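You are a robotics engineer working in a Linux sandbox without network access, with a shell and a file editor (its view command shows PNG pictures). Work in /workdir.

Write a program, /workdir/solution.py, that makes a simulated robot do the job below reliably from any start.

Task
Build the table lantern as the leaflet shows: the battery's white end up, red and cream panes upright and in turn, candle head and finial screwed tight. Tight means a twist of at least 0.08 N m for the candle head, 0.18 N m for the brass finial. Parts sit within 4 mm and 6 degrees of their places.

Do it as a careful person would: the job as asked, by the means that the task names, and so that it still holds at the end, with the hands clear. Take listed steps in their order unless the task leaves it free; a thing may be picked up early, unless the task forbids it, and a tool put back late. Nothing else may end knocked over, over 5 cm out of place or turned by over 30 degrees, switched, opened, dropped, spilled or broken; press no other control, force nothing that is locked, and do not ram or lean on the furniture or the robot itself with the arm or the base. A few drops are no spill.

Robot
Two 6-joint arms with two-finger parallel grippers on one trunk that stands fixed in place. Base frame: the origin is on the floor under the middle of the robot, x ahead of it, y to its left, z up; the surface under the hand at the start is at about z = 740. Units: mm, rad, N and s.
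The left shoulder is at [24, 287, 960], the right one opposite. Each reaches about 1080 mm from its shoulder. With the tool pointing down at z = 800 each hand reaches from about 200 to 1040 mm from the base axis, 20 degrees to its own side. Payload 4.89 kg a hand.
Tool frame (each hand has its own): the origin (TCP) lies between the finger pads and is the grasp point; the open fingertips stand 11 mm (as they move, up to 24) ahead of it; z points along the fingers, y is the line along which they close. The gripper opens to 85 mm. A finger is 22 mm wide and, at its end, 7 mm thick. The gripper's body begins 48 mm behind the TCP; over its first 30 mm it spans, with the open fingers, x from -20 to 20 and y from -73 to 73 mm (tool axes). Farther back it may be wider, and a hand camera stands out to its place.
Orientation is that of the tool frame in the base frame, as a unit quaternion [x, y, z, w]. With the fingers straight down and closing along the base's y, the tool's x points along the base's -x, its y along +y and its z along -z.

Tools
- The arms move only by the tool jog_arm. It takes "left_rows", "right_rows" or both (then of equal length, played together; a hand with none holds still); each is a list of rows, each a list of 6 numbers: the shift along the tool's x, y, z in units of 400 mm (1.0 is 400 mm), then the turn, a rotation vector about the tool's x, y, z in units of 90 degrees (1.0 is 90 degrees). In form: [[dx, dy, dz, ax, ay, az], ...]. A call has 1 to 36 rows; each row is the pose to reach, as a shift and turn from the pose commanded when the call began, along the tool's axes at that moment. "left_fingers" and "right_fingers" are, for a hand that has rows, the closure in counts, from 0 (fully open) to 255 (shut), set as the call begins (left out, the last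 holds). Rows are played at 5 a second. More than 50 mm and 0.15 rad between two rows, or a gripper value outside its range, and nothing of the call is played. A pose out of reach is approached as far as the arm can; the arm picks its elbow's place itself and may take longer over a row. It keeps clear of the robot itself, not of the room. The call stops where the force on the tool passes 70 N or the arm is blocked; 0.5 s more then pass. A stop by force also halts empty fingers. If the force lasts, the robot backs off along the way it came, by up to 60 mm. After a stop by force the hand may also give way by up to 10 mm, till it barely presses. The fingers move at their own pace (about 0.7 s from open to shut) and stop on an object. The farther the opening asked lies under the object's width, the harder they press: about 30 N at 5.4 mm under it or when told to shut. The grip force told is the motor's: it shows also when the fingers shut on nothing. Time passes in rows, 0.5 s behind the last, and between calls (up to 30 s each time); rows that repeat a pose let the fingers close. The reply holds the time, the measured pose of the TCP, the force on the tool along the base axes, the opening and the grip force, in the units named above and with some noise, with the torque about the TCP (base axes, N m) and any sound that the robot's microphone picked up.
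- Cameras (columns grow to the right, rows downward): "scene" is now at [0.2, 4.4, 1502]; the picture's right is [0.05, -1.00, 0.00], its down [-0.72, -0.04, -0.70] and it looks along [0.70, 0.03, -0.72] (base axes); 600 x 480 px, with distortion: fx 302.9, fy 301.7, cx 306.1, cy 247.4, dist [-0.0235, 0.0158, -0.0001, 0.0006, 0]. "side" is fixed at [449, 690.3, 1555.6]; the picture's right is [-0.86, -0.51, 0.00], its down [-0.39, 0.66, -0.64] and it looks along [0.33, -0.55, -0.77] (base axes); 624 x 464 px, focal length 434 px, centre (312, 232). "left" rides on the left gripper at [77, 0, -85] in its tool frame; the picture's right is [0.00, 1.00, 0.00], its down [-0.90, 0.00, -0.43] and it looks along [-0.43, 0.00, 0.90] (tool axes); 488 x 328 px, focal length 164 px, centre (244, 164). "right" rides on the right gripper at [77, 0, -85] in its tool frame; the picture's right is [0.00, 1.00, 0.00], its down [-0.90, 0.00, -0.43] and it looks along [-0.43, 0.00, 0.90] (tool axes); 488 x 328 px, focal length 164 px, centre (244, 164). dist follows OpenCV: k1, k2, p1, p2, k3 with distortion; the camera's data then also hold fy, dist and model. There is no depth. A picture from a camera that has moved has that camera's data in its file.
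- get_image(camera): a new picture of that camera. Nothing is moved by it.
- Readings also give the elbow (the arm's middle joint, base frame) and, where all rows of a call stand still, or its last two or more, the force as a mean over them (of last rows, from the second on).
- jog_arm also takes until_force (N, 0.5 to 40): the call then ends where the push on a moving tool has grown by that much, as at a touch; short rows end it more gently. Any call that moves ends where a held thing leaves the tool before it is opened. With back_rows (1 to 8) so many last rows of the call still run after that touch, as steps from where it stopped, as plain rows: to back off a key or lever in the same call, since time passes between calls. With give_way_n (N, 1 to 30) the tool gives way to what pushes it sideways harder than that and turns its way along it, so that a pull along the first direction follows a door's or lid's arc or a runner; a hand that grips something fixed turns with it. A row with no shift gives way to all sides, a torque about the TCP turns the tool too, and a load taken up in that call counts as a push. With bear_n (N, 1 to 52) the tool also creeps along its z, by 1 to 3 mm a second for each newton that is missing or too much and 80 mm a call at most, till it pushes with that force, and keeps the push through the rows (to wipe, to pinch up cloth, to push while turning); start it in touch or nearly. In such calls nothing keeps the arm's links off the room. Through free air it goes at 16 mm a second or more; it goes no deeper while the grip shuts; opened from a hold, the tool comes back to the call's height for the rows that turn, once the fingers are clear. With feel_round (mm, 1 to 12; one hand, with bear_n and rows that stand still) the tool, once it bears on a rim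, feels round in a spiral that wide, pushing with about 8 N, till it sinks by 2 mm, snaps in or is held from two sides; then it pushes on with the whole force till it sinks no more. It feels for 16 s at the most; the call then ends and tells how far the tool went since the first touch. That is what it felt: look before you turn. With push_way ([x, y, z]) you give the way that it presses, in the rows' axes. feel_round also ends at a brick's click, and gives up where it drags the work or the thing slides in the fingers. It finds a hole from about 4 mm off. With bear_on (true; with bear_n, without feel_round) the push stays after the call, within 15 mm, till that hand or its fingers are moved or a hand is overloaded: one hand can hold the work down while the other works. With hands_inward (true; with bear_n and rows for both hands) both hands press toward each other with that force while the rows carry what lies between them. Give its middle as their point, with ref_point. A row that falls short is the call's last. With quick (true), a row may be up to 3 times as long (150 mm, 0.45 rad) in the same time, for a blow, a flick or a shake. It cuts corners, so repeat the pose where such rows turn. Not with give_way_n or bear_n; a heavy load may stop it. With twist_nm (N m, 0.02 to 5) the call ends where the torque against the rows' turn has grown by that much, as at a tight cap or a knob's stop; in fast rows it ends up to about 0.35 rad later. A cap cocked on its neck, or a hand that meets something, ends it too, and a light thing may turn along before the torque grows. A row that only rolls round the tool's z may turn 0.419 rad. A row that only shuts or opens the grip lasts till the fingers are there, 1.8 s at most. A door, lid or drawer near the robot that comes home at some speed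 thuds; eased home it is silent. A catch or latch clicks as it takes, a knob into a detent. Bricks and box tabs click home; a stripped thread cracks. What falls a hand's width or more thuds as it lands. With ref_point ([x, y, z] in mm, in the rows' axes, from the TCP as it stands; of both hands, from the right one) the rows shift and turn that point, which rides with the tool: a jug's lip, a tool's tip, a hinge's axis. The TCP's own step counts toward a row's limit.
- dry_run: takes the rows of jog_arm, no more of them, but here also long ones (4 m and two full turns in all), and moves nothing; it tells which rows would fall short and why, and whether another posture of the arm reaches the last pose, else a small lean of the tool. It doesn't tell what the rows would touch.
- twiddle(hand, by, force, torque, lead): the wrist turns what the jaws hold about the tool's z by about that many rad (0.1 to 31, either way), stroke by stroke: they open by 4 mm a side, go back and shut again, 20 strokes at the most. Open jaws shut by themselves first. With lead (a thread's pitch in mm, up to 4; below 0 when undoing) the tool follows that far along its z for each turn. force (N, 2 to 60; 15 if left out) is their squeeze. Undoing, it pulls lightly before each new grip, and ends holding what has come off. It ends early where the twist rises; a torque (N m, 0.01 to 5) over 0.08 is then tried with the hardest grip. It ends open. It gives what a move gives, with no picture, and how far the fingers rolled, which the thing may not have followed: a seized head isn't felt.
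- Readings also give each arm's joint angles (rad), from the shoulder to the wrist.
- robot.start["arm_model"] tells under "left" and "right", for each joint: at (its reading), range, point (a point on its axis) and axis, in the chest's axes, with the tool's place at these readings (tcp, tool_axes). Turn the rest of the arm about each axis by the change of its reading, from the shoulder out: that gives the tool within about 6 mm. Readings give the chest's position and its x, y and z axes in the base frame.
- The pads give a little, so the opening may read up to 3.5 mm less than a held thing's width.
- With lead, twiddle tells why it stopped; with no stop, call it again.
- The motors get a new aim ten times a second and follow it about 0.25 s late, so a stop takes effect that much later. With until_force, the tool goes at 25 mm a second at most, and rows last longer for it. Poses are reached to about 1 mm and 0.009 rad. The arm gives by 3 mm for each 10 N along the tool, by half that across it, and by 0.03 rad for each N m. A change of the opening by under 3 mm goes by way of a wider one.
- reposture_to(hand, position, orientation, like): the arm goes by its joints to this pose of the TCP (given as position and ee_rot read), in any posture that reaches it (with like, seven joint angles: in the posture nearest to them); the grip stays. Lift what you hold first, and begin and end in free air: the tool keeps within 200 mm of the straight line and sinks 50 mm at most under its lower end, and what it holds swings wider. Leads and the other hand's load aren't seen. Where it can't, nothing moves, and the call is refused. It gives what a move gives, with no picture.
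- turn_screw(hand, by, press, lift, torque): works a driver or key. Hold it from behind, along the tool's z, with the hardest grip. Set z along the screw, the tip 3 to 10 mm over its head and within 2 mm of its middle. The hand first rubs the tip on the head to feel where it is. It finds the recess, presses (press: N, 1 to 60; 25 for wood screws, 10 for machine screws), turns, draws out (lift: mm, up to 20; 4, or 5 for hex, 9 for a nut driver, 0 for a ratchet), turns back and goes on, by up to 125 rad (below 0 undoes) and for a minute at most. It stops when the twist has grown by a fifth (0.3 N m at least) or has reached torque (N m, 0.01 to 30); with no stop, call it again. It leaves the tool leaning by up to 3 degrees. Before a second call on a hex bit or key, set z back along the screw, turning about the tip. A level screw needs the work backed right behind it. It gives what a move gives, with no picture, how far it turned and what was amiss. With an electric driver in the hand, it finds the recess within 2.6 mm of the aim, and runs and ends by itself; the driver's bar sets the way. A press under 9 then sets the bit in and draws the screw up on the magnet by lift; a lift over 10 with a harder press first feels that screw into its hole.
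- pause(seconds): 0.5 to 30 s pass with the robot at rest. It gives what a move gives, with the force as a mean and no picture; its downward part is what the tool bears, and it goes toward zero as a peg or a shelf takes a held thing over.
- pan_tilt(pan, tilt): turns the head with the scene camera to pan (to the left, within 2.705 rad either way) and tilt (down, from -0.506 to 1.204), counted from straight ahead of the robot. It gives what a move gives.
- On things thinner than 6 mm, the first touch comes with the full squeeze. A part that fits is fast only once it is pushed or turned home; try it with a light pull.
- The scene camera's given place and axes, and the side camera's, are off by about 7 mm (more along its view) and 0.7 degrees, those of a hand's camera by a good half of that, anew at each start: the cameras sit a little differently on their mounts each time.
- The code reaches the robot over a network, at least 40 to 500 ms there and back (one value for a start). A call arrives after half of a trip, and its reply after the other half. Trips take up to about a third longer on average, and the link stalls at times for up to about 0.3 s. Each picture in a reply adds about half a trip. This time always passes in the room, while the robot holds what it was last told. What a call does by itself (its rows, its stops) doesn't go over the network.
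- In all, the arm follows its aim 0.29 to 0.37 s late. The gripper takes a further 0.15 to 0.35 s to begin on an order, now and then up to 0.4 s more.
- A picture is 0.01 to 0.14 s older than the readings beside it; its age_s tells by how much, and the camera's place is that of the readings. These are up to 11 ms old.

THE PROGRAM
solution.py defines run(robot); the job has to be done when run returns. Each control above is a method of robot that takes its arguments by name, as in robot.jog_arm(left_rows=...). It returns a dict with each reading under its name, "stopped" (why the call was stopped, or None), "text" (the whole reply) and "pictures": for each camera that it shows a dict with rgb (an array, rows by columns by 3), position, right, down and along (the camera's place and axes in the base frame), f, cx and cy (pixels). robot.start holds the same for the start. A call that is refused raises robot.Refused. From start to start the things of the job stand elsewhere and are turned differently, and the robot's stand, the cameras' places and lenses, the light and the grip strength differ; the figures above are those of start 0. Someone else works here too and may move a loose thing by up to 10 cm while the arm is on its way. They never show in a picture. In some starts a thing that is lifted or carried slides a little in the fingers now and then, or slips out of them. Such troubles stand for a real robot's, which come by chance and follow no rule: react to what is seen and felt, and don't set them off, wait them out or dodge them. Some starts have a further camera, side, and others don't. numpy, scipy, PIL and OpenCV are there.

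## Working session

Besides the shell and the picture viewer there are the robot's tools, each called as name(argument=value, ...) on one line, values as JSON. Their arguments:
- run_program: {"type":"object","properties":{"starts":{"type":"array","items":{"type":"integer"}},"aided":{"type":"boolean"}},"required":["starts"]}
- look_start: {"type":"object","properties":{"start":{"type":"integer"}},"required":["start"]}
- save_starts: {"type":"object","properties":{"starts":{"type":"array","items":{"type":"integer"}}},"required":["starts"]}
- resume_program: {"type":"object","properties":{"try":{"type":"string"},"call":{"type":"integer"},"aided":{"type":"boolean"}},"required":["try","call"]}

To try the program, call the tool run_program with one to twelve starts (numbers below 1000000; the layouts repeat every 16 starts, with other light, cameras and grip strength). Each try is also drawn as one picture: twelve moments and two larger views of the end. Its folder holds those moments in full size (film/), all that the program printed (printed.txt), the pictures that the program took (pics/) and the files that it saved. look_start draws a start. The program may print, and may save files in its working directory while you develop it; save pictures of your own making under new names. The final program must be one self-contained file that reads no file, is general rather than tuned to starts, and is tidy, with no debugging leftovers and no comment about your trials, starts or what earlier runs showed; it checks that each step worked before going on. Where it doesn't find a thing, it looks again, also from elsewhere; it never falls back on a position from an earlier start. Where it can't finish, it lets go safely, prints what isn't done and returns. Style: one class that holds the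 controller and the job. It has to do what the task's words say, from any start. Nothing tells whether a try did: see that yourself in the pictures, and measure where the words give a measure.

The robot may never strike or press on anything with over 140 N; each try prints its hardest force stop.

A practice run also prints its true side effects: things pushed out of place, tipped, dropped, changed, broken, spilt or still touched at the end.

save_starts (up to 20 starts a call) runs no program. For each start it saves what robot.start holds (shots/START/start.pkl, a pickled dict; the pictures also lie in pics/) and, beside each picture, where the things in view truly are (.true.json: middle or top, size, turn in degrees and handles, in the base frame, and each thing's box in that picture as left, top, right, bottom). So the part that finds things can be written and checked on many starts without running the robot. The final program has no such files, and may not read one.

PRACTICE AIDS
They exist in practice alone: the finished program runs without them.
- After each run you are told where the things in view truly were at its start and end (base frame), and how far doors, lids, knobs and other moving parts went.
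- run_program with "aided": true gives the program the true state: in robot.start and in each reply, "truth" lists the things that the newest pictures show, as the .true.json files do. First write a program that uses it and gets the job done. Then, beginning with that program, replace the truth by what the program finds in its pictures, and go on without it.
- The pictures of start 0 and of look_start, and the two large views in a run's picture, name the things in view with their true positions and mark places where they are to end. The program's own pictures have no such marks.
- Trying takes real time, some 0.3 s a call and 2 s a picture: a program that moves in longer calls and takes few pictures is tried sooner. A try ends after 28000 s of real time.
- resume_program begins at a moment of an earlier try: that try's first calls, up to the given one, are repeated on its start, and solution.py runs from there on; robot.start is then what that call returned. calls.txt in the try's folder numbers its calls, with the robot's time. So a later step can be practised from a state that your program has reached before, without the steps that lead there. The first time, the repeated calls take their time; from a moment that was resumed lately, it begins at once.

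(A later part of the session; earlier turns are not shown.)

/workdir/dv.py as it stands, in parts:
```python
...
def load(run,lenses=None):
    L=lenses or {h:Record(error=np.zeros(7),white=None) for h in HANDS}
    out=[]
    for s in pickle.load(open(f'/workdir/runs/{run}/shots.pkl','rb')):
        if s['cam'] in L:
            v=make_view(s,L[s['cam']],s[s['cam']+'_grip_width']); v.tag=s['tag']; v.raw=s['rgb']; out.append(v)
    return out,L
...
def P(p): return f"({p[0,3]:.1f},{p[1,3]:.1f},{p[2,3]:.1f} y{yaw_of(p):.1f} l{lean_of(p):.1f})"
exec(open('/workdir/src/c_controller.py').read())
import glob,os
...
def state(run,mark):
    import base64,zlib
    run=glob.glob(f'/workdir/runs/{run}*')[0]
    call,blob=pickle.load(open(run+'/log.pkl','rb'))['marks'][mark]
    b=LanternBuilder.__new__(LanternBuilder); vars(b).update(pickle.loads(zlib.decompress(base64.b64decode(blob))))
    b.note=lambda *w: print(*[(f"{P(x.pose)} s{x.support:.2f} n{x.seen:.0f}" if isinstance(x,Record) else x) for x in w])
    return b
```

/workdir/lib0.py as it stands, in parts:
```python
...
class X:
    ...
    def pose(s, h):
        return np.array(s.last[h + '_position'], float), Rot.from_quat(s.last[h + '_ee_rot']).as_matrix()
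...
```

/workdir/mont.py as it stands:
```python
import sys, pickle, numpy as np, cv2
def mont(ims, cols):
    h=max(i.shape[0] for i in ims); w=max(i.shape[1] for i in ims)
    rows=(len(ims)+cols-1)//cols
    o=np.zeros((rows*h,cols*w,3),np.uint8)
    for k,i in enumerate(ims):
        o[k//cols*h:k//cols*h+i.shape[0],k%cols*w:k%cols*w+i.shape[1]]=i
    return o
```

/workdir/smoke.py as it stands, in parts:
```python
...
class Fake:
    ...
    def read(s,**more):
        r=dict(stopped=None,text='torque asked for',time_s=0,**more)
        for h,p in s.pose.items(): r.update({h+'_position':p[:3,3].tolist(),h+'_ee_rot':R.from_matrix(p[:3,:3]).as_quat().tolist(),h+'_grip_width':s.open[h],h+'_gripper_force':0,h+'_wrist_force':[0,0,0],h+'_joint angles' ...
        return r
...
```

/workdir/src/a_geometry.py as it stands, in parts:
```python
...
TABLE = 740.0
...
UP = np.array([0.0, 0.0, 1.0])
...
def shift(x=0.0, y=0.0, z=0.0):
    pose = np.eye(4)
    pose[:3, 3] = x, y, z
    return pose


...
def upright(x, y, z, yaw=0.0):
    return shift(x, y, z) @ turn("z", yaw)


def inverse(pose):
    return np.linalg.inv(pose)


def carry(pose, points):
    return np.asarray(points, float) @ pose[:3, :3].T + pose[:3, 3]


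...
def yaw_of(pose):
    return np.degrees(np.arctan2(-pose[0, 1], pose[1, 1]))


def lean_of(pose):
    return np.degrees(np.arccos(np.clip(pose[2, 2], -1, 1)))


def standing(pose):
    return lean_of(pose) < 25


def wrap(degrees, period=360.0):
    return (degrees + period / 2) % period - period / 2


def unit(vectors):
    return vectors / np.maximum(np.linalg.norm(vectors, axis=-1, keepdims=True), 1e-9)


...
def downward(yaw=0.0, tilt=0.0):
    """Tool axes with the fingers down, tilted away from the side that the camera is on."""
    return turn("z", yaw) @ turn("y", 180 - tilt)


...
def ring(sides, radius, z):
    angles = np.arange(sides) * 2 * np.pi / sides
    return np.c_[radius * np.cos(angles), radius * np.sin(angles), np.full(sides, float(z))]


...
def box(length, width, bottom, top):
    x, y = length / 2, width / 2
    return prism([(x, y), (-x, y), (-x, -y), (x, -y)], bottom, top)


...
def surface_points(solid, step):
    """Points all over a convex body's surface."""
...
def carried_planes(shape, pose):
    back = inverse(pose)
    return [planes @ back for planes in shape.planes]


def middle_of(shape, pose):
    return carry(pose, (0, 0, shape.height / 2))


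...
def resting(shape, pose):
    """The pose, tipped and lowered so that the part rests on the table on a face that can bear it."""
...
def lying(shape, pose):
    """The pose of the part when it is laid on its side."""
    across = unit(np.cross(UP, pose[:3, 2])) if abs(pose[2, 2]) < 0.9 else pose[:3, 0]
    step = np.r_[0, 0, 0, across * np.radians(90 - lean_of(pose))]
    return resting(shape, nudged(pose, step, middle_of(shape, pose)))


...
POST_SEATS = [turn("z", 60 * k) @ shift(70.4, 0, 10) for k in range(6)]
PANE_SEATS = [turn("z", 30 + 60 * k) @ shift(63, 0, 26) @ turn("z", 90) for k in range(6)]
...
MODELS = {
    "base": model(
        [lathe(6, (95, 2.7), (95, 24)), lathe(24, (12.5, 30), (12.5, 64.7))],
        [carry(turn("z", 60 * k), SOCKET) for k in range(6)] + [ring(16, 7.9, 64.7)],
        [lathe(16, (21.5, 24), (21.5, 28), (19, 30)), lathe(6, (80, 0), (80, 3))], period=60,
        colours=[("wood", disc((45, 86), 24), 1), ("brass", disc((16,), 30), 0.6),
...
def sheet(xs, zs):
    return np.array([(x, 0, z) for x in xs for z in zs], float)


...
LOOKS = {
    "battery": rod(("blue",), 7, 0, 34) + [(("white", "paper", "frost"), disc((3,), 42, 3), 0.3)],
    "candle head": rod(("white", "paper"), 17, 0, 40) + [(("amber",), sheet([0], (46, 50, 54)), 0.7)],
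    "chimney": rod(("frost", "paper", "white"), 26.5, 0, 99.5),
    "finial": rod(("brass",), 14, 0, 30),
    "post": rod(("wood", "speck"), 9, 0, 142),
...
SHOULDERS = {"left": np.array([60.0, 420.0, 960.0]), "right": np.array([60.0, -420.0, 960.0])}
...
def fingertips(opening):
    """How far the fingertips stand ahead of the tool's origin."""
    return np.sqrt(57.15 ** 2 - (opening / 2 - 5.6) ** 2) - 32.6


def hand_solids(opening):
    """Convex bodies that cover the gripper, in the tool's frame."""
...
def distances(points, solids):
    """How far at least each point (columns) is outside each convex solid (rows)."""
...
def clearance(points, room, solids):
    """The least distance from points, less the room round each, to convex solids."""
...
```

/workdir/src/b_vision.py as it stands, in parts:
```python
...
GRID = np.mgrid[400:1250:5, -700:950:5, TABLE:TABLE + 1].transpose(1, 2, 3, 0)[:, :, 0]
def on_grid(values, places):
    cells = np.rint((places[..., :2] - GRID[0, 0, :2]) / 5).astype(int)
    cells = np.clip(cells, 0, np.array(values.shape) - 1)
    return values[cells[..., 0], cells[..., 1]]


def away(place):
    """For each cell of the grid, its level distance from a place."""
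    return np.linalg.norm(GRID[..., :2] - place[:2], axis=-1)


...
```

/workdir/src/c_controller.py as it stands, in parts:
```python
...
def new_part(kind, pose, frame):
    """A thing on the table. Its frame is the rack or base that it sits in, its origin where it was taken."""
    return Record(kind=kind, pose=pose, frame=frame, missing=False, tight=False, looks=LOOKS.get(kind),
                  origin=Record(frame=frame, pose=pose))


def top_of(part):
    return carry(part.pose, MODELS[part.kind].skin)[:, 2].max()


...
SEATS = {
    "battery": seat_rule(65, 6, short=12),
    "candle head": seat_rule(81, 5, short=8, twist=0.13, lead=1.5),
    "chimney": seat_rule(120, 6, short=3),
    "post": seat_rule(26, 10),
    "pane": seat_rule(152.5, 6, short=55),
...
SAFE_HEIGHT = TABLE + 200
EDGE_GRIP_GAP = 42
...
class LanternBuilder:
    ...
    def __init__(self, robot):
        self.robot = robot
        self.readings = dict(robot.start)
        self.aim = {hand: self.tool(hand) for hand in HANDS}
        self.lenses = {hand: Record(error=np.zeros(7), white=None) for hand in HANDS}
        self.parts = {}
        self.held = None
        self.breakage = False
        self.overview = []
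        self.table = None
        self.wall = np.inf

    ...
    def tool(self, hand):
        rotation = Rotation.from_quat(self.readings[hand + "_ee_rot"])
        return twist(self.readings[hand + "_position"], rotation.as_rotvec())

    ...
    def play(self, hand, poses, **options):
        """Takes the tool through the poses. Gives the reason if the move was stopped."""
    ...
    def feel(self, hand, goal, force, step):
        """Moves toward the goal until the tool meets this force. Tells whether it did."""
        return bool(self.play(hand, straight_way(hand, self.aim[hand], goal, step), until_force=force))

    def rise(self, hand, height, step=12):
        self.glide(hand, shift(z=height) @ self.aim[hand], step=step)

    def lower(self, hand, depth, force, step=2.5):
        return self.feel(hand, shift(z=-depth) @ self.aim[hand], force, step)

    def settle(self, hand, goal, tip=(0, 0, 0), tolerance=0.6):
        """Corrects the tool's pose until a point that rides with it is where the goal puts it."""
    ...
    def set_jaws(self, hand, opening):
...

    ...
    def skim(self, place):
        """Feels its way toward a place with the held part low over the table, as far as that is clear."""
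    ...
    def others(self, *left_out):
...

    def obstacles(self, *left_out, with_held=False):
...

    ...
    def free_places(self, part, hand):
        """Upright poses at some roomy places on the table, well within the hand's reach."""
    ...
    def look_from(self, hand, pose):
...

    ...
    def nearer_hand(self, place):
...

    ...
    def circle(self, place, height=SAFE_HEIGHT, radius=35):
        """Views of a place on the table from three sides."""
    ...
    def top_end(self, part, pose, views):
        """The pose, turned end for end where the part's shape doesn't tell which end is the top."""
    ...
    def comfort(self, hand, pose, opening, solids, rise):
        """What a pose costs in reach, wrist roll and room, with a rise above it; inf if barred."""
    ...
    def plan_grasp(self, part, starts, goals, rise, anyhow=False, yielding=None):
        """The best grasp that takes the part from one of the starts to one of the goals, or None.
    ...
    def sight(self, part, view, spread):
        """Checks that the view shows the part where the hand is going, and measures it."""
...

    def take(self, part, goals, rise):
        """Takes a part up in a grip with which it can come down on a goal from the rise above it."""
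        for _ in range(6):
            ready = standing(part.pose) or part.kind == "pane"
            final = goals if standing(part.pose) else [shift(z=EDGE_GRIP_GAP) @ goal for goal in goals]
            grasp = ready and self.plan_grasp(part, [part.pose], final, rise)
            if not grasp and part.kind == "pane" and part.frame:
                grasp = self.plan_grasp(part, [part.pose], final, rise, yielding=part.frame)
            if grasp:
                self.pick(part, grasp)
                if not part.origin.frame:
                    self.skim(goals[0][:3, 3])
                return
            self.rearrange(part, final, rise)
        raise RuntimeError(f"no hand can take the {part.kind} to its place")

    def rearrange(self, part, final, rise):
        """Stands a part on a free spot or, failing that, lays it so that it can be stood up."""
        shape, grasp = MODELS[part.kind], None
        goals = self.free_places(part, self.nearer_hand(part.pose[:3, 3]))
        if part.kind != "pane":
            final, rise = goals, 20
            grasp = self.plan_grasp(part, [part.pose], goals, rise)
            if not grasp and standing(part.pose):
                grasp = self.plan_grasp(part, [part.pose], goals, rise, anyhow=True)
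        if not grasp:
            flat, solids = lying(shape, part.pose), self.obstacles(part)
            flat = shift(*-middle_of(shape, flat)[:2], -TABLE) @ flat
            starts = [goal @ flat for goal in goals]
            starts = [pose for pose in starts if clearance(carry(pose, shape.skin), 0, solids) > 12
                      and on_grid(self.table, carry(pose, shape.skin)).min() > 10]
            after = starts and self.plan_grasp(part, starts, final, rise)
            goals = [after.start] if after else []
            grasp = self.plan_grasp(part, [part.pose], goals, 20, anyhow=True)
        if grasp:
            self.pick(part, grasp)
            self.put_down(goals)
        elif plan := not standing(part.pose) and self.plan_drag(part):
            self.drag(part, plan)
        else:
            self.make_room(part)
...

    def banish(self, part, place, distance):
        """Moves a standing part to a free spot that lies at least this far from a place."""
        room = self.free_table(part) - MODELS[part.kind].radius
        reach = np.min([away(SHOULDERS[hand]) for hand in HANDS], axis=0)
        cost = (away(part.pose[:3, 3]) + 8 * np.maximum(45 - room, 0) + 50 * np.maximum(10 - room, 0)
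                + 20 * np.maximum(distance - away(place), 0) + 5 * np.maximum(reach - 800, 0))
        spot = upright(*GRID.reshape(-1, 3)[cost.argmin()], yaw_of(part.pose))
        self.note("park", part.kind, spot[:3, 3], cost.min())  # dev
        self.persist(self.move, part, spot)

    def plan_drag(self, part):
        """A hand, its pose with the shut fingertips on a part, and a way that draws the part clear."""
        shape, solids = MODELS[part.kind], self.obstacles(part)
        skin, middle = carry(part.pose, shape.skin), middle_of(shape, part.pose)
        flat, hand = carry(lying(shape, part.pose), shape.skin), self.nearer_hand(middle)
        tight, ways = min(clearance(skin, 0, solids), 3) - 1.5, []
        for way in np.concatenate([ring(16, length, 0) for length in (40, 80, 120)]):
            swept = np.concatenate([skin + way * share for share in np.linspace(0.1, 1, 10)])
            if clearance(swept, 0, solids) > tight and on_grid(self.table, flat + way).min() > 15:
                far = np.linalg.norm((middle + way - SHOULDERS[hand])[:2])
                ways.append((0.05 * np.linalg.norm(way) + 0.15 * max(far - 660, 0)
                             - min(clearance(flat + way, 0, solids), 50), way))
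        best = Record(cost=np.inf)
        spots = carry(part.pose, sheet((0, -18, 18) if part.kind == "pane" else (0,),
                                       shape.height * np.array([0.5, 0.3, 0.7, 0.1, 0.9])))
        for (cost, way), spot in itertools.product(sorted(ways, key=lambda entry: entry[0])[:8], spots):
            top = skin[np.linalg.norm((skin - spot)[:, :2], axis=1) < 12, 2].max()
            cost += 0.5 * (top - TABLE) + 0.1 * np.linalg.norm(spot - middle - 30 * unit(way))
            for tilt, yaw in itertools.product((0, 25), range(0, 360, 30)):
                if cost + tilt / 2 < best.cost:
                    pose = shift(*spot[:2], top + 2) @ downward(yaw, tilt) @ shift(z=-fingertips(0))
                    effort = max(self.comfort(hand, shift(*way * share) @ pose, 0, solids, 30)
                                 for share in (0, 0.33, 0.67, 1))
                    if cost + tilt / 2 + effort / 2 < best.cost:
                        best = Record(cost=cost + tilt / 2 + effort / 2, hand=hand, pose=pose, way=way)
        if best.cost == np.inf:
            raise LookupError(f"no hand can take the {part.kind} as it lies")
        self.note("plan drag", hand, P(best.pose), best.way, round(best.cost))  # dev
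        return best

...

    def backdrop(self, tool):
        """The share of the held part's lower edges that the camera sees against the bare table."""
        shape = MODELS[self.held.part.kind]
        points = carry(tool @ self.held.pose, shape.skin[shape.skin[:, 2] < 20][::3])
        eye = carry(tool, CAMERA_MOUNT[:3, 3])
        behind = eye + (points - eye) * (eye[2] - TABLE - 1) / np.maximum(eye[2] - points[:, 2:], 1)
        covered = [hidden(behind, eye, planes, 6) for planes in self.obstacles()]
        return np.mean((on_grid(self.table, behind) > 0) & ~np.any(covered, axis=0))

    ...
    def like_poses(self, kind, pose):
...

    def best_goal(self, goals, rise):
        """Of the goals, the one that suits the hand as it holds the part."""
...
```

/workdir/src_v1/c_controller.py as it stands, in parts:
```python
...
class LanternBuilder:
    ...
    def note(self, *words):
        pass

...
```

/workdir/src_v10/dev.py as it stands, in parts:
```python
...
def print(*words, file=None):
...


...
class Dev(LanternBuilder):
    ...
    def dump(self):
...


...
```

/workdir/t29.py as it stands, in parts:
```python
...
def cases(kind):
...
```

```bash
cd /workdir && which gcc cc g++ clang; python3 -c "import mujoco" 2>&1 | tail -1; cat > phys.py <<'E'
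# crude rigid-body drop, only to get plausible resting poses for offline planner tests
from dv import *
_P={}
def settle_sim(kind,pose,solids,vel=(0,0,0),omega=(0,0,0),T=1.3,zeta=0.35):
    sh=MODELS[kind]; dims={'pane':(60,4,125),'post':(18,20,142.2)}[kind]
    if kind not in _P: _P[kind]=surface_points(box(dims[0],dims[1],0,dims[2]),7)-(0,0,dims[2]/2); _P[kind]=np.r_[_P[kind],box(dims[0],dims[1],-dims[2]/2,dims[2]/2).reshape(-1,3)]
    pts=_P[kind]; d=np.array(dims)**2; I=(d.sum()-d)/12
    x=middle_of(sh,pose); R=pose[:3,:3].copy(); v=np.array(vel,float); w=np.array(omega,float); dt=2.5e-4; k=1500.**2; c=2*zeta*1500
    solids=solids+[np.array([[0,0,1,-TABLE]])]; still=0
    for step in range(int(T/dt)):
        if step%12==0:
            D=distances(pts@R.T+x,solids); m=1.0+12*dt*(np.linalg.norm(v)+80*np.linalg.norm(w))
            near=[(solids[i],pts[D[i]<m]) for i in np.flatnonzero(D.min(1)<m)]
            still=still+1 if np.linalg.norm(v)+60*np.linalg.norm(w)<25 and near else 0
            if still>25 or x[2]<700: break
        F=np.array([0,0,-9810.]); M=np.zeros(3)
        for S,p in near:
            r=p@R.T; dd=(r+x)@S[:,:3].T+S[:,3]; j=dd.argmax(1); dep=-dd[np.arange(len(j)),j]; a=dep>0
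            if not a.any(): continue
            r=r[a]; n=S[j[a],:3]; W=np.array([[0,-w[2],w[1]],[w[2],0,-w[0]],[-w[1],w[0],0]]); u=v+r@W.T; un=(u*n).sum(1)
            fn=np.maximum(k*np.minimum(dep[a],1.5)-c*un,0); ut=u-un[:,None]*n; s=np.sqrt((ut*ut).sum(1))+1e-9
            f=(fn[:,None]*n-ut*np.minimum(700,0.6*fn/s)[:,None])/len(r)
            F+=f.sum(0); C=r.T@f; M+=(C[1,2]-C[2,1],C[2,0]-C[0,2],C[0,1]-C[1,0])
        v+=F*dt; w+=R@((R.T@M)/I)*dt; x=x+v*dt; R=cv2.Rodrigues(w*dt)[0]@R
    out=np.eye(4); out[:3,:3]=R; out[:3,3]=x-R@(0,0,dims[2]/2); return out
if __name__=='__main__':
    seed=int(sys.argv[1]); rng=np.random.default_rng(seed); cases=[]; t0=time.time()
    runs=[f'035_start{k}' for k in (99,100,101,103,105,106,107,109,110)]+['037_start111']
    while time.time()-t0<float(sys.argv[2]):
        run=rng.choice(runs); kind=rng.choice(['post','pane']); n=int(rng.integers(1,6))
        b=state(run,f'{kind} {n-1}'); p=b.parts[f'{kind} {n}']
        if p.frame.kind=='base': continue
        seat=b.parts['base'].pose@(POST_SEATS[n] if kind=='post' else (PANE_SEATS[::2]+PANE_SEATS[1::2])[n])
        a=p.pose[:3,3]; z=918 if kind=='post' else 924; e=seat[:3,3]
        path=np.array([a+(0,0,30),(*a[:2],z),(*e[:2],z),(*e[:2],800 if kind=='post' else z-1)]); L=np.r_[0,np.cumsum(np.linalg.norm(np.diff(path,axis=0),axis=1))]
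        s=rng.uniform(0,L[-1]); at=lambda s: np.array([np.interp(s,L,path[:,i]) for i in range(3)])
        yaw=yaw_of(p.pose)+wrap(yaw_of(seat)-yaw_of(p.pose),MODELS[kind].period)*np.clip((s-L[1])/(L[2]-L[1]),0,1)
        p.frame=None
        out=settle_sim(kind,upright(*at(s),yaw),b.obstacles(p),(at(s+1)-at(s))*110,rng.normal(size=3)*.3,zeta=rng.uniform(.25,.5))
        cases.append((run,kind,n,out)); print(run,kind,n,at(s),P(out),round(out[2,1],2),round(clearance(carry(out,MODELS[kind].skin),0,b.obstacles(p)),1),flush=True)
    pickle.dump(cases,open(f'v/cases{seed}.pkl','wb'))
E
export OMP_NUM_THREADS=1 OPENBLAS_NUM_THREADS=1; python3 phys.py 1 60 > /tmp/p1.txt & python3 phys.py 2 60 > /tmp/p2.txt; wait; wc -l /tmp/p?.txt; head -20 /tmp/p1.txt
```

```text
  112 /tmp/p1.txt
  106 /tmp/p2.txt
  218 total
035_start105 pane 4 [ 871.59 -136.66  840.44] (821.9,-57.9,762.9 y-41.4 l79.9) -0.72 3.0
037_start111 post 3 [718.53 242.87 918.  ] (659.2,254.6,750.0 y37.5 l90.0) 1.0 11.4
035_start105 pane 1 [835.04 -24.49 924.  ] (834.3,-13.7,767.4 y-49.6 l63.4) 0.89 -0.1
035_start103 post 4 [836.73 294.11 918.  ] (789.1,256.5,750.0 y-166.7 l90.0) 1.0 9.2
035_start101 pane 5 [ 863.94 -126.26  841.99] (585.8,-418.9,1106.4 y-161.1 l131.4) 0.08 158.3
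035_start101 post 4 [583.31  79.06 868.46] (583.8,78.3,764.4 y-157.5 l1.6) 0.02 0.1
035_start105 pane 4 [761.49 -96.96 924.  ] (746.1,-6.3,744.8 y99.2 l73.9) 0.96 0.6
035_start110 pane 4 [ 905.27 -234.49  854.25] (855.1,-263.8,763.6 y-169.8 l80.9) -0.66 -0.0
035_start106 pane 2 [ 803.8  -168.82  804.41] (795.7,-148.6,770.4 y-178.4 l90.0) -1.0 -0.0
035_start100 pane 2 [860.61  -5.03 778.79] (860.8,-4.9,768.4 y-4.9 l0.2) 0.0 -0.0
035_start105 post 4 [618.29 -28.03 918.  ] (603.6,-106.3,761.3 y-85.5 l92.0) -0.99 2.4
035_start107 pane 3 [807.57 -94.21 924.  ] (757.0,-120.3,742.0 y19.0 l90.0) 1.0 16.0
035_start105 pane 1 [867.84 -31.43 874.3 ] (918.6,-71.9,742.0 y76.7 l90.0) 1.0 6.4
035_start107 pane 5 [ 921.83 -319.07  864.95] (882.6,-281.5,768.3 y-150.2 l93.4) -0.99 -0.0
035_start106 post 3 [820.51 227.05 911.54] (818.8,249.4,780.5 y-55.9 l90.0) 1.0 -2.5
035_start99 post 4 [677.38  96.94 918.  ] (668.3,81.0,860.0 y-169.2 l33.6) 0.55 -0.6
035_start101 post 5 [888.13 585.48 918.  ] (832.8,533.6,779.5 y100.4 l90.0) -0.0 -0.1
035_start106 pane 2 [721.01 -85.17 924.  ] (692.1,-36.0,910.8 y45.4 l127.6) -0.71 1.7
035_start105 pane 3 [812.38 -62.95 924.  ] (761.1,-39.2,740.5 y-75.2 l15.4) 0.27 3.7
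035_start105 pane 2 [869.1  -66.38 819.37] (846.6,-1.7,777.4 y-174.3 l106.5) -0.96 1.2
which: no gcc in (/usr/local/sbin:/usr/local/bin:/usr/sbin:/usr/bin:/sbin:/bin)
which: no cc in (/usr/local/sbin:/usr/local/bin:/usr/sbin:/usr/bin:/sbin:/bin)
which: no g++ in (/usr/local/sbin:/usr/local/bin:/usr/sbin:/usr/bin:/sbin:/bin)
which: no clang in (/usr/local/sbin:/usr/local/bin:/usr/sbin:/usr/bin:/sbin:/bin)
```

```bash
cd /workdir && python3 - <<'E'
p='src/c_controller.py'
s=open(p).read()
a=s.index('    def plan_drag(self, part):'); b=s.index('    def backdrop(self, tool):')
s=s[:a]+'''    def drag_ways(self, part, hand):
        """The level shifts that a lying part is free to make, as (cost, shift, room at the end)."""
        shape, solids = MODELS[part.kind], self.obstacles(part)
        skin, flat = carry(part.pose, shape.skin), carry(lying(shape, part.pose), shape.skin)
        tight, ways = min(clearance(skin, 0, solids), 3) - 1.5, []
        for way in np.concatenate([ring(16, length, 0) for length in (40, 80, 120)]):
            swept = np.concatenate([skin + way * share for share in np.linspace(0.1, 1, 10)])
            climb = next((z for z in (0, 8) if clearance(swept + UP * z, 0, solids) > tight), None)
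            if climb is not None and on_grid(self.table, flat + way).min() > 15:
                far = np.linalg.norm((flat.mean(axis=0) + way - SHOULDERS[hand])[:2])
                room = min(clearance(flat + way, 0, solids), 50)
                ways.append((0.05 * np.linalg.norm(way) + 0.15 * max(far - 660, 0) + 2 * climb - room, way, room))
        return sorted(ways, key=lambda entry: entry[0])

    def plan_drag(self, part):
        """A hand, its pose with the shut fingertips on a part, and a way to draw the part; or None."""
        shape, solids = MODELS[part.kind], self.obstacles(part)
        skin, middle = carry(part.pose, shape.skin), middle_of(shape, part.pose)
        hand, best = self.nearer_hand(middle), Record(cost=np.inf)
        spots = carry(part.pose, sheet((0, -18, 18) if part.kind == "pane" else (0,),
                                       shape.height * np.array([0.5, 0.3, 0.7, 0.1, 0.9])))
        for (cost, way, room), spot in itertools.product(self.drag_ways(part, hand)[:8], spots):
            top = skin[np.linalg.norm((skin - spot)[:, :2], axis=1) < 12, 2].max()
            cost += (0.5 * (top - TABLE) + 0.1 * np.linalg.norm(spot - middle - 30 * unit(way))
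                     + 20 * sum(np.linalg.norm(spot - old) < 12 for old in self.pressed))
            for tilt, yaw in itertools.product((0, 25, 40), range(0, 360, 30)):
                if cost + tilt / 2 < best.cost:
                    pose = (shift(*spot[:2], top + 2) @ downward(yaw, tilt)
                            @ shift(10 * bool(tilt), 0, -fingertips(0)))
                    effort = tilt + max(self.comfort(hand, shift(*way * share) @ pose, 0, solids, 30)
                                        for share in (0, 0.33, 0.67, 1))
                    if cost + effort / 2 < best.cost:
                        best = Record(cost=cost + effort / 2, hand=hand, pose=pose, spot=spot, way=way, room=room)
        self.note("plan drag", best.cost < np.inf and (hand, P(best.pose), best.way, round(best.cost), round(best.room)))  # dev
        return best if best.cost < np.inf else None

    def drag(self, part, plan):
        """Draws a part that lies too close to something into the open, under the shut fingertips."""
        hand, above = plan.hand, top_of(part) + 50 - plan.pose[2, 3]
        lookout = shift(z=max(above, SAFE_HEIGHT - plan.pose[2, 3])) @ plan.pose
        self.sight(part, self.look_from(hand, lookout), 2)
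        self.pressed.append(plan.spot)
        self.set_jaws(hand, 0)
        self.settle(hand, shift(z=above) @ plan.pose)
        if not self.feel(hand, shift(z=3) @ plan.pose, 3, 4):
            self.lower(hand, 20, 3, step=1.2)
        self.note("  pressed", P(self.aim[hand]), self.readings[hand + "_wrist_force"])  # dev
        for _ in range(int(np.linalg.norm(plan.way) / 39)):
            steps = np.maximum(np.arange(-24, 41, 4), 0)
            self.play(hand, [shift(*unit(plan.way) * step) @ self.aim[hand] for step in steps], bear_n=4)
            self.aim[hand] = self.tool(hand)
            self.note("  dragged", P(self.aim[hand]), self.readings[hand + "_wrist_force"])  # dev
        self.rise(hand, above)
        part.pose = shift(*plan.way) @ part.pose

'''+s[b:]
s=s.replace('''        self.overview = []
''','''        self.overview = []
        self.pressed = []
''',1)
open(p,'w').write(s)
E
cat > t48.py <<'E'
from phys import *
class Done(Exception): pass
def trial(case,verbose=False):
    run,kind,n,pose=case; b=state(run,f'{kind} {n-1}'); p=b.parts[f'{kind} {n}']; p.frame=None; p.pose=pose; b.pressed=[]; steps=[]
    if not verbose: b.note=lambda *w: None
    sh=MODELS[kind]
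    seat=(POST_SEATS[n] if kind=='post' else (PANE_SEATS[::2]+PANE_SEATS[1::2])[n])
    def search(part,seats=()):
        if not standing(part.pose): part.pose=settle_sim(kind,shift(z=1.5)@part.pose,b.obstacles(part),zeta=.6)
        if clearance(carry(part.pose,sh.skin),0,b.obstacles(part))>8: part.pose=resting(sh,part.pose)
        if kind=='post' or abs(part.pose[2,2])>.9: part.pose=b.top_end(part,part.pose,[])
        if verbose: print('  now',P(part.pose))
    def pick(part,grasp):
        steps.append('pick'); pose=inverse(grasp.tool); b.held=Record(part=part,hand=grasp.hand,grasp=grasp,pose=pose,first=pose,width=grasp.width); part.origin=Record(frame=None,pose=part.pose)
    def put_down(goals):
        steps.append('put'); b.held.part.pose=b.best_goal(goals,20); b.held=None
    def drag(part,plan):
        steps.append('drag'); b.pressed.append(plan.spot); part.pose=shift(*plan.way)@part.pose
        while clearance(carry(part.pose,sh.skin),0,b.obstacles(part))<0: part.pose=shift(z=2)@part.pose
    def persist(step,part,place): steps.append('move '+part.kind); part.pose=place
    def topple(*a): steps.append('topple')
    b.search,b.pick,b.put_down,b.drag,b.persist,b.skim=search,pick,put_down,drag,persist,lambda *a:None
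    if kind=='post' or abs(p.pose[2,2])>.9: p.pose=b.top_end(p,p.pose,[])
    try: b.take(p,b.like_poses(kind,b.parts['base'].pose@seat),SEATS[kind].entry-seat[2,3]+12); res='ok'
    except (RuntimeError,LookupError) as e: res='FAIL '+str(e)
    return res,steps,b,p
def cases():
    out=[]
    for c in [c for s in (1,2) for c in pickle.load(open(f'v/cases{s}.pkl','rb'))]:
        m=middle_of(MODELS[c[1]],c[3])
        if 735<m[2]<930 and not ((lean_of(c[3])<6 or lean_of(c[3])>174) and m[2]>815): out.append(c)
    return out
if __name__=='__main__':
    C=cases(); ks=range(int(sys.argv[1]),len(C),2) if len(sys.argv)<3 else [int(k) for k in sys.argv[2:]][int(sys.argv[1])::2]
    for k in ks:
        t=time.time(); c=C[k]; res,steps,b,p=trial(c)
        skin=carry(p.pose,MODELS[p.kind].skin); near=[n for n,o in b.parts.items() if o is not p and clearance(skin,0,carried_planes(MODELS[o.kind],o.pose))<6]
        print(k,c[1],P(c[3]),round(c[3][2,1],2),res,steps,round(time.time()-t),near if res!='ok' else '',flush=True)
E
export OMP_NUM_THREADS=1 OPENBLAS_NUM_THREADS=1; python3 -c "
from dv import *
p=downward(0,25)@shift(10,0,-fingertips(0)); pts=carry(p,np.concatenate(hand_solids(0)[:2])); print(pts[pts[:,2].argmin()])"
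timeout 560 python3 t48.py 0 > /tmp/e0.txt 2>&1 & timeout 560 python3 t48.py 1 > /tmp/e1.txt 2>&1; wait; cat /tmp/e?.txt | wc -l; grep -h -c " ok " /tmp/e?.txt; grep -h -v " ok " /tmp/e?.txt | cut -c1-220
```

```text
[-19.49   0.    -9.09]
183
72
73
0 pane (821.9,-57.9,762.9 y-41.4 l79.9) -0.72 FAIL no hand can get at the pane ['drag'] 16 []
2 pane (834.3,-13.7,767.4 y-49.6 l63.4) 0.89 FAIL no hand can get at the pane ['drag'] 12 ['leaflet']
32 pane (894.6,-165.0,776.9 y176.8 l97.2) -0.99 FAIL no hand can get at the pane ['drag'] 9 []
34 pane (791.0,-153.2,774.0 y-102.5 l104.5) 0.97 FAIL no hand can get at the pane ['drag'] 8 []
36 pane (386.6,-103.8,820.0 y105.9 l114.3) -0.88 FAIL no hand can get at the pane ['move roof'] 7 []
48 pane (810.3,-70.2,772.3 y-122.9 l92.5) 1.0 FAIL no hand can get at the pane ['drag', 'drag', 'move roof'] 17 []
54 pane (704.1,-156.4,757.8 y-126.4 l90.0) -0.84 FAIL no hand can get at the pane ['drag'] 8 []
78 pane (840.5,-47.2,781.8 y-141.5 l80.2) -0.15 FAIL no hand can get at the pane ['drag'] 3 []
82 pane (840.4,-82.8,771.5 y-88.9 l92.4) 1.0 FAIL no hand can take the pane to its place ['drag', 'drag', 'drag', 'drag', 'drag', 'drag'] 9 []
86 pane (879.0,-43.7,752.9 y143.2 l58.1) 0.78 FAIL no hand can get at the pane ['drag'] 10 []
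88 pane (818.3,-110.2,766.1 y-25.8 l86.4) -0.97 FAIL no hand can take the pane to its place ['drag', 'drag', 'drag', 'drag', 'drag', 'drag'] 15 []
104 pane (806.0,39.8,750.1 y-38.6 l72.3) 0.93 FAIL no hand can get at the pane ['drag', 'drag'] 31 []
110 pane (863.4,-141.0,771.3 y87.4 l92.6) -1.0 FAIL no hand can get at the pane ['drag'] 4 []
114 pane (801.3,-91.6,770.5 y-170.9 l90.1) -1.0 FAIL no hand can get at the pane ['drag'] 24 []
134 pane (1054.2,-140.1,742.0 y173.9 l90.0) 1.0 FAIL no hand can get at the pane [] 3 []
142 pane (786.6,-41.1,774.0 y2.6 l101.1) 0.94 FAIL no hand can take the pane to its place ['drag', 'drag', 'drag', 'drag', 'drag', 'drag'] 23 []
156 pane (552.1,-75.4,777.2 y22.2 l83.5) -0.42 FAIL no hand can take the pane to its place ['drag', 'drag', 'drag', 'drag', 'drag', 'drag'] 23 []
168 pane (697.0,58.2,885.0 y9.9 l106.2) 0.19 FAIL no hand can take the pane to its place ['drag', 'drag', 'drag', 'drag', 'drag', 'drag'] 6 []
174 pane (747.3,-55.6,740.6 y44.6 l17.8) -0.31 FAIL no hand can take the pane to its place ['move roof', 'move finial', 'move roof', 'move roof', 'move roof', 'move roof'] 26 ['base', 'post 0', 'post 5']
176 pane (714.2,-62.5,771.2 y146.2 l75.7) -0.74 FAIL no hand can get at the pane ['drag'] 9 []
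5 pane (855.1,-263.8,763.6 y-169.8 l80.9) -0.66 FAIL no hand can get at the pane ['drag'] 4 []
9 pane (918.6,-71.9,742.0 y76.7 l90.0) 1.0 FAIL no hand can take the pane to its place ['move roof', 'move roof', 'move roof', 'move roof', 'move roof', 'move roof'] 20 []
15 pane (761.1,-39.2,740.5 y-75.2 l15.4) 0.27 FAIL no hand can take the pane to its place ['move roof', 'move roof', 'move roof', 'move roof', 'move roof', 'move roof'] 10 ['pane 0']
17 pane (649.3,142.2,807.0 y-178.2 l108.6) -0.51 FAIL no hand can take the pane to its place ['drag', 'drag', 'drag', 'drag', 'drag', 'drag'] 9 []
23 pane (769.2,-151.1,766.4 y101.7 l88.2) 1.0 FAIL no hand can get at the pane ['drag'] 17 []
37 pane (766.2,-207.5,770.4 y-91.3 l90.0) -1.0 FAIL no hand can get at the pane ['drag'] 20 []
45 pane (641.2,-92.0,764.6 y1.9 l17.2) -0.3 FAIL no hand can take the pane to its place ['move roof', 'move roof', 'move roof', 'move roof', 'move roof', 'move roof'] 29 ['base', 'post 4', 'post 5', 'chimney']
67 pane (833.6,-81.3,770.4 y-58.9 l91.1) -1.0 FAIL no hand can get at the pane ['drag'] 11 []
81 pane (857.5,-138.2,750.8 y37.5 l75.6) 0.96 FAIL no hand can get at the pane ['drag'] 4 []
87 pane (812.8,-35.5,770.4 y-102.7 l101.5) -0.98 FAIL no hand can get at the pane ['drag'] 11 []
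103 pane (883.9,-1.4,792.0 y6.7 l86.0) 0.99 FAIL no hand can get at the pane ['drag'] 7 []
107 pane (774.8,6.0,795.3 y2.8 l92.0) 0.51 FAIL no hand can take the pane to its place ['drag', 'move roof', 'move roof', 'move roof', 'move roof', 'move roof'] 14 []
113 pane (912.9,-234.6,770.4 y81.3 l90.0) -1.0 FAIL no hand can get at the pane ['drag', 'move roof'] 11 []
131 pane (799.9,-29.9,770.4 y175.3 l90.0) -1.0 FAIL no hand can take the pane to its place ['drag', 'drag', 'drag', 'drag', 'drag', 'drag'] 21 []
145 pane (854.9,-18.8,790.7 y-36.1 l105.8) 0.82 FAIL no hand can get at the pane ['move roof', 'move roof', 'move roof'] 32 []
165 post (694.2,6.2,773.4 y-73.1 l99.5) -0.11 FAIL no hand can take the post to its place ['drag', 'move roof', 'move roof', 'move roof', 'move roof', 'move roof'] 23 ['leaflet', 'pane rack']
177 pane (755.1,-68.8,793.5 y-41.9 l90.0) -0.25 FAIL no hand can get at the pane ['drag', 'drag'] 19 []
179 pane (1009.2,-755.0,866.8 y28.2 l132.1) 0.26 FAIL no hand can get at the pane [] 1 []
```

```bash
cd /workdir && python3 - <<'E'
p='src/c_controller.py'
s=open(p).read()
def rep(old,new):
    global s
    assert s.count(old)==1,(s.count(old),old); s=s.replace(old,new)
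rep("shift(10 * bool(tilt), 0,","shift(-10 * bool(tilt), 0,")
a=s.index('    def take(self, part, goals, rise):'); b=s.index('    def banish(self, part, place, distance):')
s=s[:a]+'''    def take(self, part, goals, rise):
        """Takes a part up in a grip with which it can come down on a goal from the rise above it."""
        raised = [shift(z=EDGE_GRIP_GAP) @ goal for goal in goals]
        for _ in range(7):
            grasp = standing(part.pose) and self.plan_grasp(part, [part.pose], goals, rise)
            if not grasp and part.kind == "pane":
                grasp = (self.plan_grasp(part, [part.pose], goals, rise, yielding=part.frame) if part.frame
                         else self.plan_grasp(part, [part.pose], raised, rise, anyhow=True))
            if grasp:
                self.pick(part, grasp)
                if not part.origin.frame:
                    self.skim(goals[0][:3, 3])
                return
            if not self.rearrange(part, raised, rise):
                self.make_room(part)
            self.search(part)
        raise RuntimeError(f"no hand can take the {part.kind} to its place")

    def rearrange(self, part, final, rise):
        """Stands a part on a free spot, or lays it so that it can be stood up. Tells whether it did."""
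        shape, grasp = MODELS[part.kind], None
        goals = self.free_places(part, self.nearer_hand(part.pose[:3, 3]))
        if part.kind != "pane":
            final, rise = goals, 20
            grasp = self.plan_grasp(part, [part.pose], goals, rise)
            if not grasp and standing(part.pose):
                grasp = self.plan_grasp(part, [part.pose], goals, rise, anyhow=True)
        if not grasp:
            flat, solids = lying(shape, part.pose), self.obstacles(part)
            flat = shift(*-middle_of(shape, flat)[:2], -TABLE) @ flat
            starts = [goal @ flat for goal in goals]
            starts = [pose for pose in starts if clearance(carry(pose, shape.skin), 0, solids) > 12
                      and on_grid(self.table, carry(pose, shape.skin)).min() > 10]
            after = starts and self.plan_grasp(part, starts, final, rise)
            goals = [after.start] if after else []
            grasp = self.plan_grasp(part, [part.pose], goals, 20, anyhow=True)
        if grasp:
            self.pick(part, grasp)
            self.put_down(goals)
        return bool(grasp)

    def make_room(self, part):
        """Frees a part that no hand can pinch: sets its neighbours in first, moves one, or draws it away."""
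        skin, part.hemmed = carry(part.pose, MODELS[part.kind].skin), True

        def gap(other):
            return clearance(skin, 0, carried_planes(MODELS[other.kind], other.pose))

        near = sorted((other for other in self.others(part, self.parts["base"])
                       if other.kind in SEATS and not other.hemmed), key=gap)
        racked = [other for other in near if other.kind == part.kind]
        loose = [other for other in near if not other.frame and gap(other) < 60]
        if racked and gap(racked[0]) < 130:
            for other in racked[::-1]:
                self.persist(self.install, other, other.seat)
            return
        plan = (part.kind == "pane" and not part.frame or not standing(part.pose)) and self.plan_drag(part)
        if plan and (plan.room > 10 or not loose):
            self.drag(part, plan)
        elif loose:
            self.banish(loose[0], skin.mean(axis=0), 290)
        else:
            raise LookupError(f"no hand can get at the {part.kind}")

'''+s[b:]
rep('''    return Record(kind=kind, pose=pose, frame=frame, missing=False, tight=False, looks=LOOKS.get(kind),
                  origin=Record(frame=frame, pose=pose))''','''    return Record(kind=kind, pose=pose, frame=frame, origin=Record(frame=frame, pose=pose), seat=None,
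                  looks=LOOKS.get(kind), missing=False, hemmed=False, tight=False)''')
open(p,'w').write(s)
p='t48.py'
s=open(p).read()
rep("    sh=MODELS[kind]\n","""    sh=MODELS[kind]
    for nm,q in b.parts.items():
        q.hemmed=False
        if q.kind in ('post','pane'): q.seat=(POST_SEATS if q.kind=='post' else PANE_SEATS[::2]+PANE_SEATS[1::2])[int(nm[-1])]
""")
rep("    def persist(step,part,place): steps.append('move '+part.kind); part.pose=place\n","""    def persist(step,part,place):
        if step==b.install: steps.append('in'); part.frame=b.parts['base']; part.pose=part.frame.pose@place
        else: steps.append('move '+part.kind); part.pose=place
""")
rep("if __name__=='__main__':","""def plot(b,p,first,tag):
    c=middle_of(MODELS[p.kind],p.pose); im=np.full((380,380,3),230,np.uint8); sc=.6
    f=lambda q:(np.c_[c[1]-q[:,1],c[0]-q[:,0]]*sc+190).round().astype(np.int32)
    cv2.polylines(im,[cv2.convexHull(f(GRID[b.table>0]))],True,(0,0,0))
    for o in sorted(b.others(p),key=top_of):
        for so in MODELS[o.kind].solids: q=carry(o.pose,so); g=int(max(0,190-(q[:,2].max()-740))); cv2.fillConvexPoly(im,cv2.convexHull(f(q)),(g,g,g) if o.kind!='leaflet' else (200,200,150))
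    for pose,col in ((first,(255,0,0)),(p.pose,(0,0,255))):
        q=carry(pose,MODELS[p.kind].skin); cv2.polylines(im,[cv2.convexHull(f(q))],True,col); cv2.circle(im,tuple(map(int,f(q)[q[:,2].argmax()])),3,col,-1)
    cv2.putText(im,f'{tag} z{q[:,2].min()-740:.0f}-{q[:,2].max()-740:.0f} x{c[0]:.0f} y{c[1]:.0f}',(3,14),0,.5,(0,100,0),1); return im
if __name__=='__main__':""")
rep("        print(k,c[1]","        if res!='ok': cv2.imwrite(f'v/f{k:03d}.png',plot(b,p,c[3],k))\n        print(k,c[1]")
open(p,'w').write(s)
E
cat > ev.sh <<'E'
export OMP_NUM_THREADS=1 OPENBLAS_NUM_THREADS=1; rm -f v/f[0-9]*.png
timeout 560 python3 t48.py 0 $@ > /tmp/g0.txt 2>&1 & timeout 560 python3 t48.py 1 $@ > /tmp/g1.txt 2>&1; wait
cat /tmp/g?.txt | sort -n | tr -d "',"| cut -c1-200
python3 -c "
import glob,cv2
from mont import mont
cv2.imwrite('v/a.png',mont([cv2.imread(f) for f in sorted(glob.glob('v/f[0-9]*.png'))],5))"
E
grep -h -v " ok " /tmp/e?.txt | cut -d' ' -f1 | sort -n | grep -v -E "^(36|179)$" | tr '\n' ' ' > /tmp/hard.txt; bash ev.sh $(cat /tmp/hard.txt)
```

```text
0 pane (821.9-57.9762.9 y-41.4 l79.9) -0.72 FAIL no hand can get at the pane [in] 2 []
2 pane (834.3-13.7767.4 y-49.6 l63.4) 0.89 ok [in in in in move roof pick] 46 
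5 pane (855.1-263.8763.6 y-169.8 l80.9) -0.66 ok [in pick] 1 
9 pane (918.6-71.9742.0 y76.7 l90.0) 1.0 ok [in in in in drag pick put pick] 6 
15 pane (761.1-39.2740.5 y-75.2 l15.4) 0.27 ok [in in move roof drag pick] 21 
17 pane (649.3142.2807.0 y-178.2 l108.6) -0.51 FAIL no hand can take the pane to its place [drag drag drag drag drag drag drag] 11 []
23 pane (769.2-151.1766.4 y101.7 l88.2) 1.0 ok [in in in pick] 2 
32 pane (894.6-165.0776.9 y176.8 l97.2) -0.99 ok [in in in pick] 1 
34 pane (791.0-153.2774.0 y-102.5 l104.5) 0.97 FAIL no hand can get at the pane [in in] 2 []
37 pane (766.2-207.5770.4 y-91.3 l90.0) -1.0 ok [move roof drag pick] 24 
45 pane (641.2-92.0764.6 y1.9 l17.2) -0.3 ok [move roof drag pick] 22 
48 pane (810.3-70.2772.3 y-122.9 l92.5) 1.0 FAIL no hand can take the pane to its place [move roof drag drag drag drag drag drag] 13 []
54 pane (704.1-156.4757.8 y-126.4 l90.0) -0.84 FAIL no hand can take the pane to its place [in in in drag drag drag drag drag drag] 10 []
67 pane (833.6-81.3770.4 y-58.9 l91.1) -1.0 ok [in pick] 2 
78 pane (840.5-47.2781.8 y-141.5 l80.2) -0.15 FAIL no hand can get at the pane [drag] 3 []
81 pane (857.5-138.2750.8 y37.5 l75.6) 0.96 FAIL no hand can get at the pane [in in] 3 []
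82 pane (840.4-82.8771.5 y-88.9 l92.4) 1.0 ok [move roof pick] 5 
86 pane (879.0-43.7752.9 y143.2 l58.1) 0.78 FAIL no hand can get at the pane [drag] 9 []
87 pane (812.8-35.5770.4 y-102.7 l101.5) -0.98 FAIL no hand can get at the pane [in drag] 6 []
88 pane (818.3-110.2766.1 y-25.8 l86.4) -0.97 FAIL no hand can take the pane to its place [in in in move roof drag drag drag drag drag] 36 []
103 pane (883.9-1.4792.0 y6.7 l86.0) 0.99 FAIL no hand can get at the pane [in in] 3 []
104 pane (806.039.8750.1 y-38.6 l72.3) 0.93 ok [in in in pick] 2 
107 pane (774.86.0795.3 y2.8 l92.0) 0.51 FAIL no hand can get at the pane [in in in in move roof] 2 []
110 pane (863.4-141.0771.3 y87.4 l92.6) -1.0 ok [in in drag pick] 4 
113 pane (912.9-234.6770.4 y81.3 l90.0) -1.0 ok [move roof drag pick] 17 
114 pane (801.3-91.6770.5 y-170.9 l90.1) -1.0 FAIL no hand can get at the pane [move roof drag] 35 []
131 pane (799.9-29.9770.4 y175.3 l90.0) -1.0 FAIL no hand can take the pane to its place [in in drag drag drag drag drag drag] 23 []
134 pane (1054.2-140.1742.0 y173.9 l90.0) 1.0 FAIL no hand can get at the pane [] 3 []
142 pane (786.6-41.1774.0 y2.6 l101.1) 0.94 FAIL no hand can get at the pane [move roof] 19 []
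145 pane (854.9-18.8790.7 y-36.1 l105.8) 0.82 ok [in in in drag pick] 5 
156 pane (552.1-75.4777.2 y22.2 l83.5) -0.42 FAIL no hand can take the pane to its place [drag drag drag drag drag drag drag] 24 []
165 post (694.26.2773.4 y-73.1 l99.5) -0.11 ok [move roof pick put pick] 4 
168 pane (697.058.2885.0 y9.9 l106.2) 0.19 FAIL no hand can take the pane to its place [drag drag drag drag drag drag drag] 6 []
174 pane (747.3-55.6740.6 y44.6 l17.8) -0.31 ok [move roof drag pick] 28 
176 pane (714.2-62.5771.2 y146.2 l75.7) -0.74 ok [move roof pick] 8 
177 pane (755.1-68.8793.5 y-41.9 l90.0) -0.25 FAIL no hand can take the pane to its place [move roof drag move roof drag in drag drag] 19 []
```

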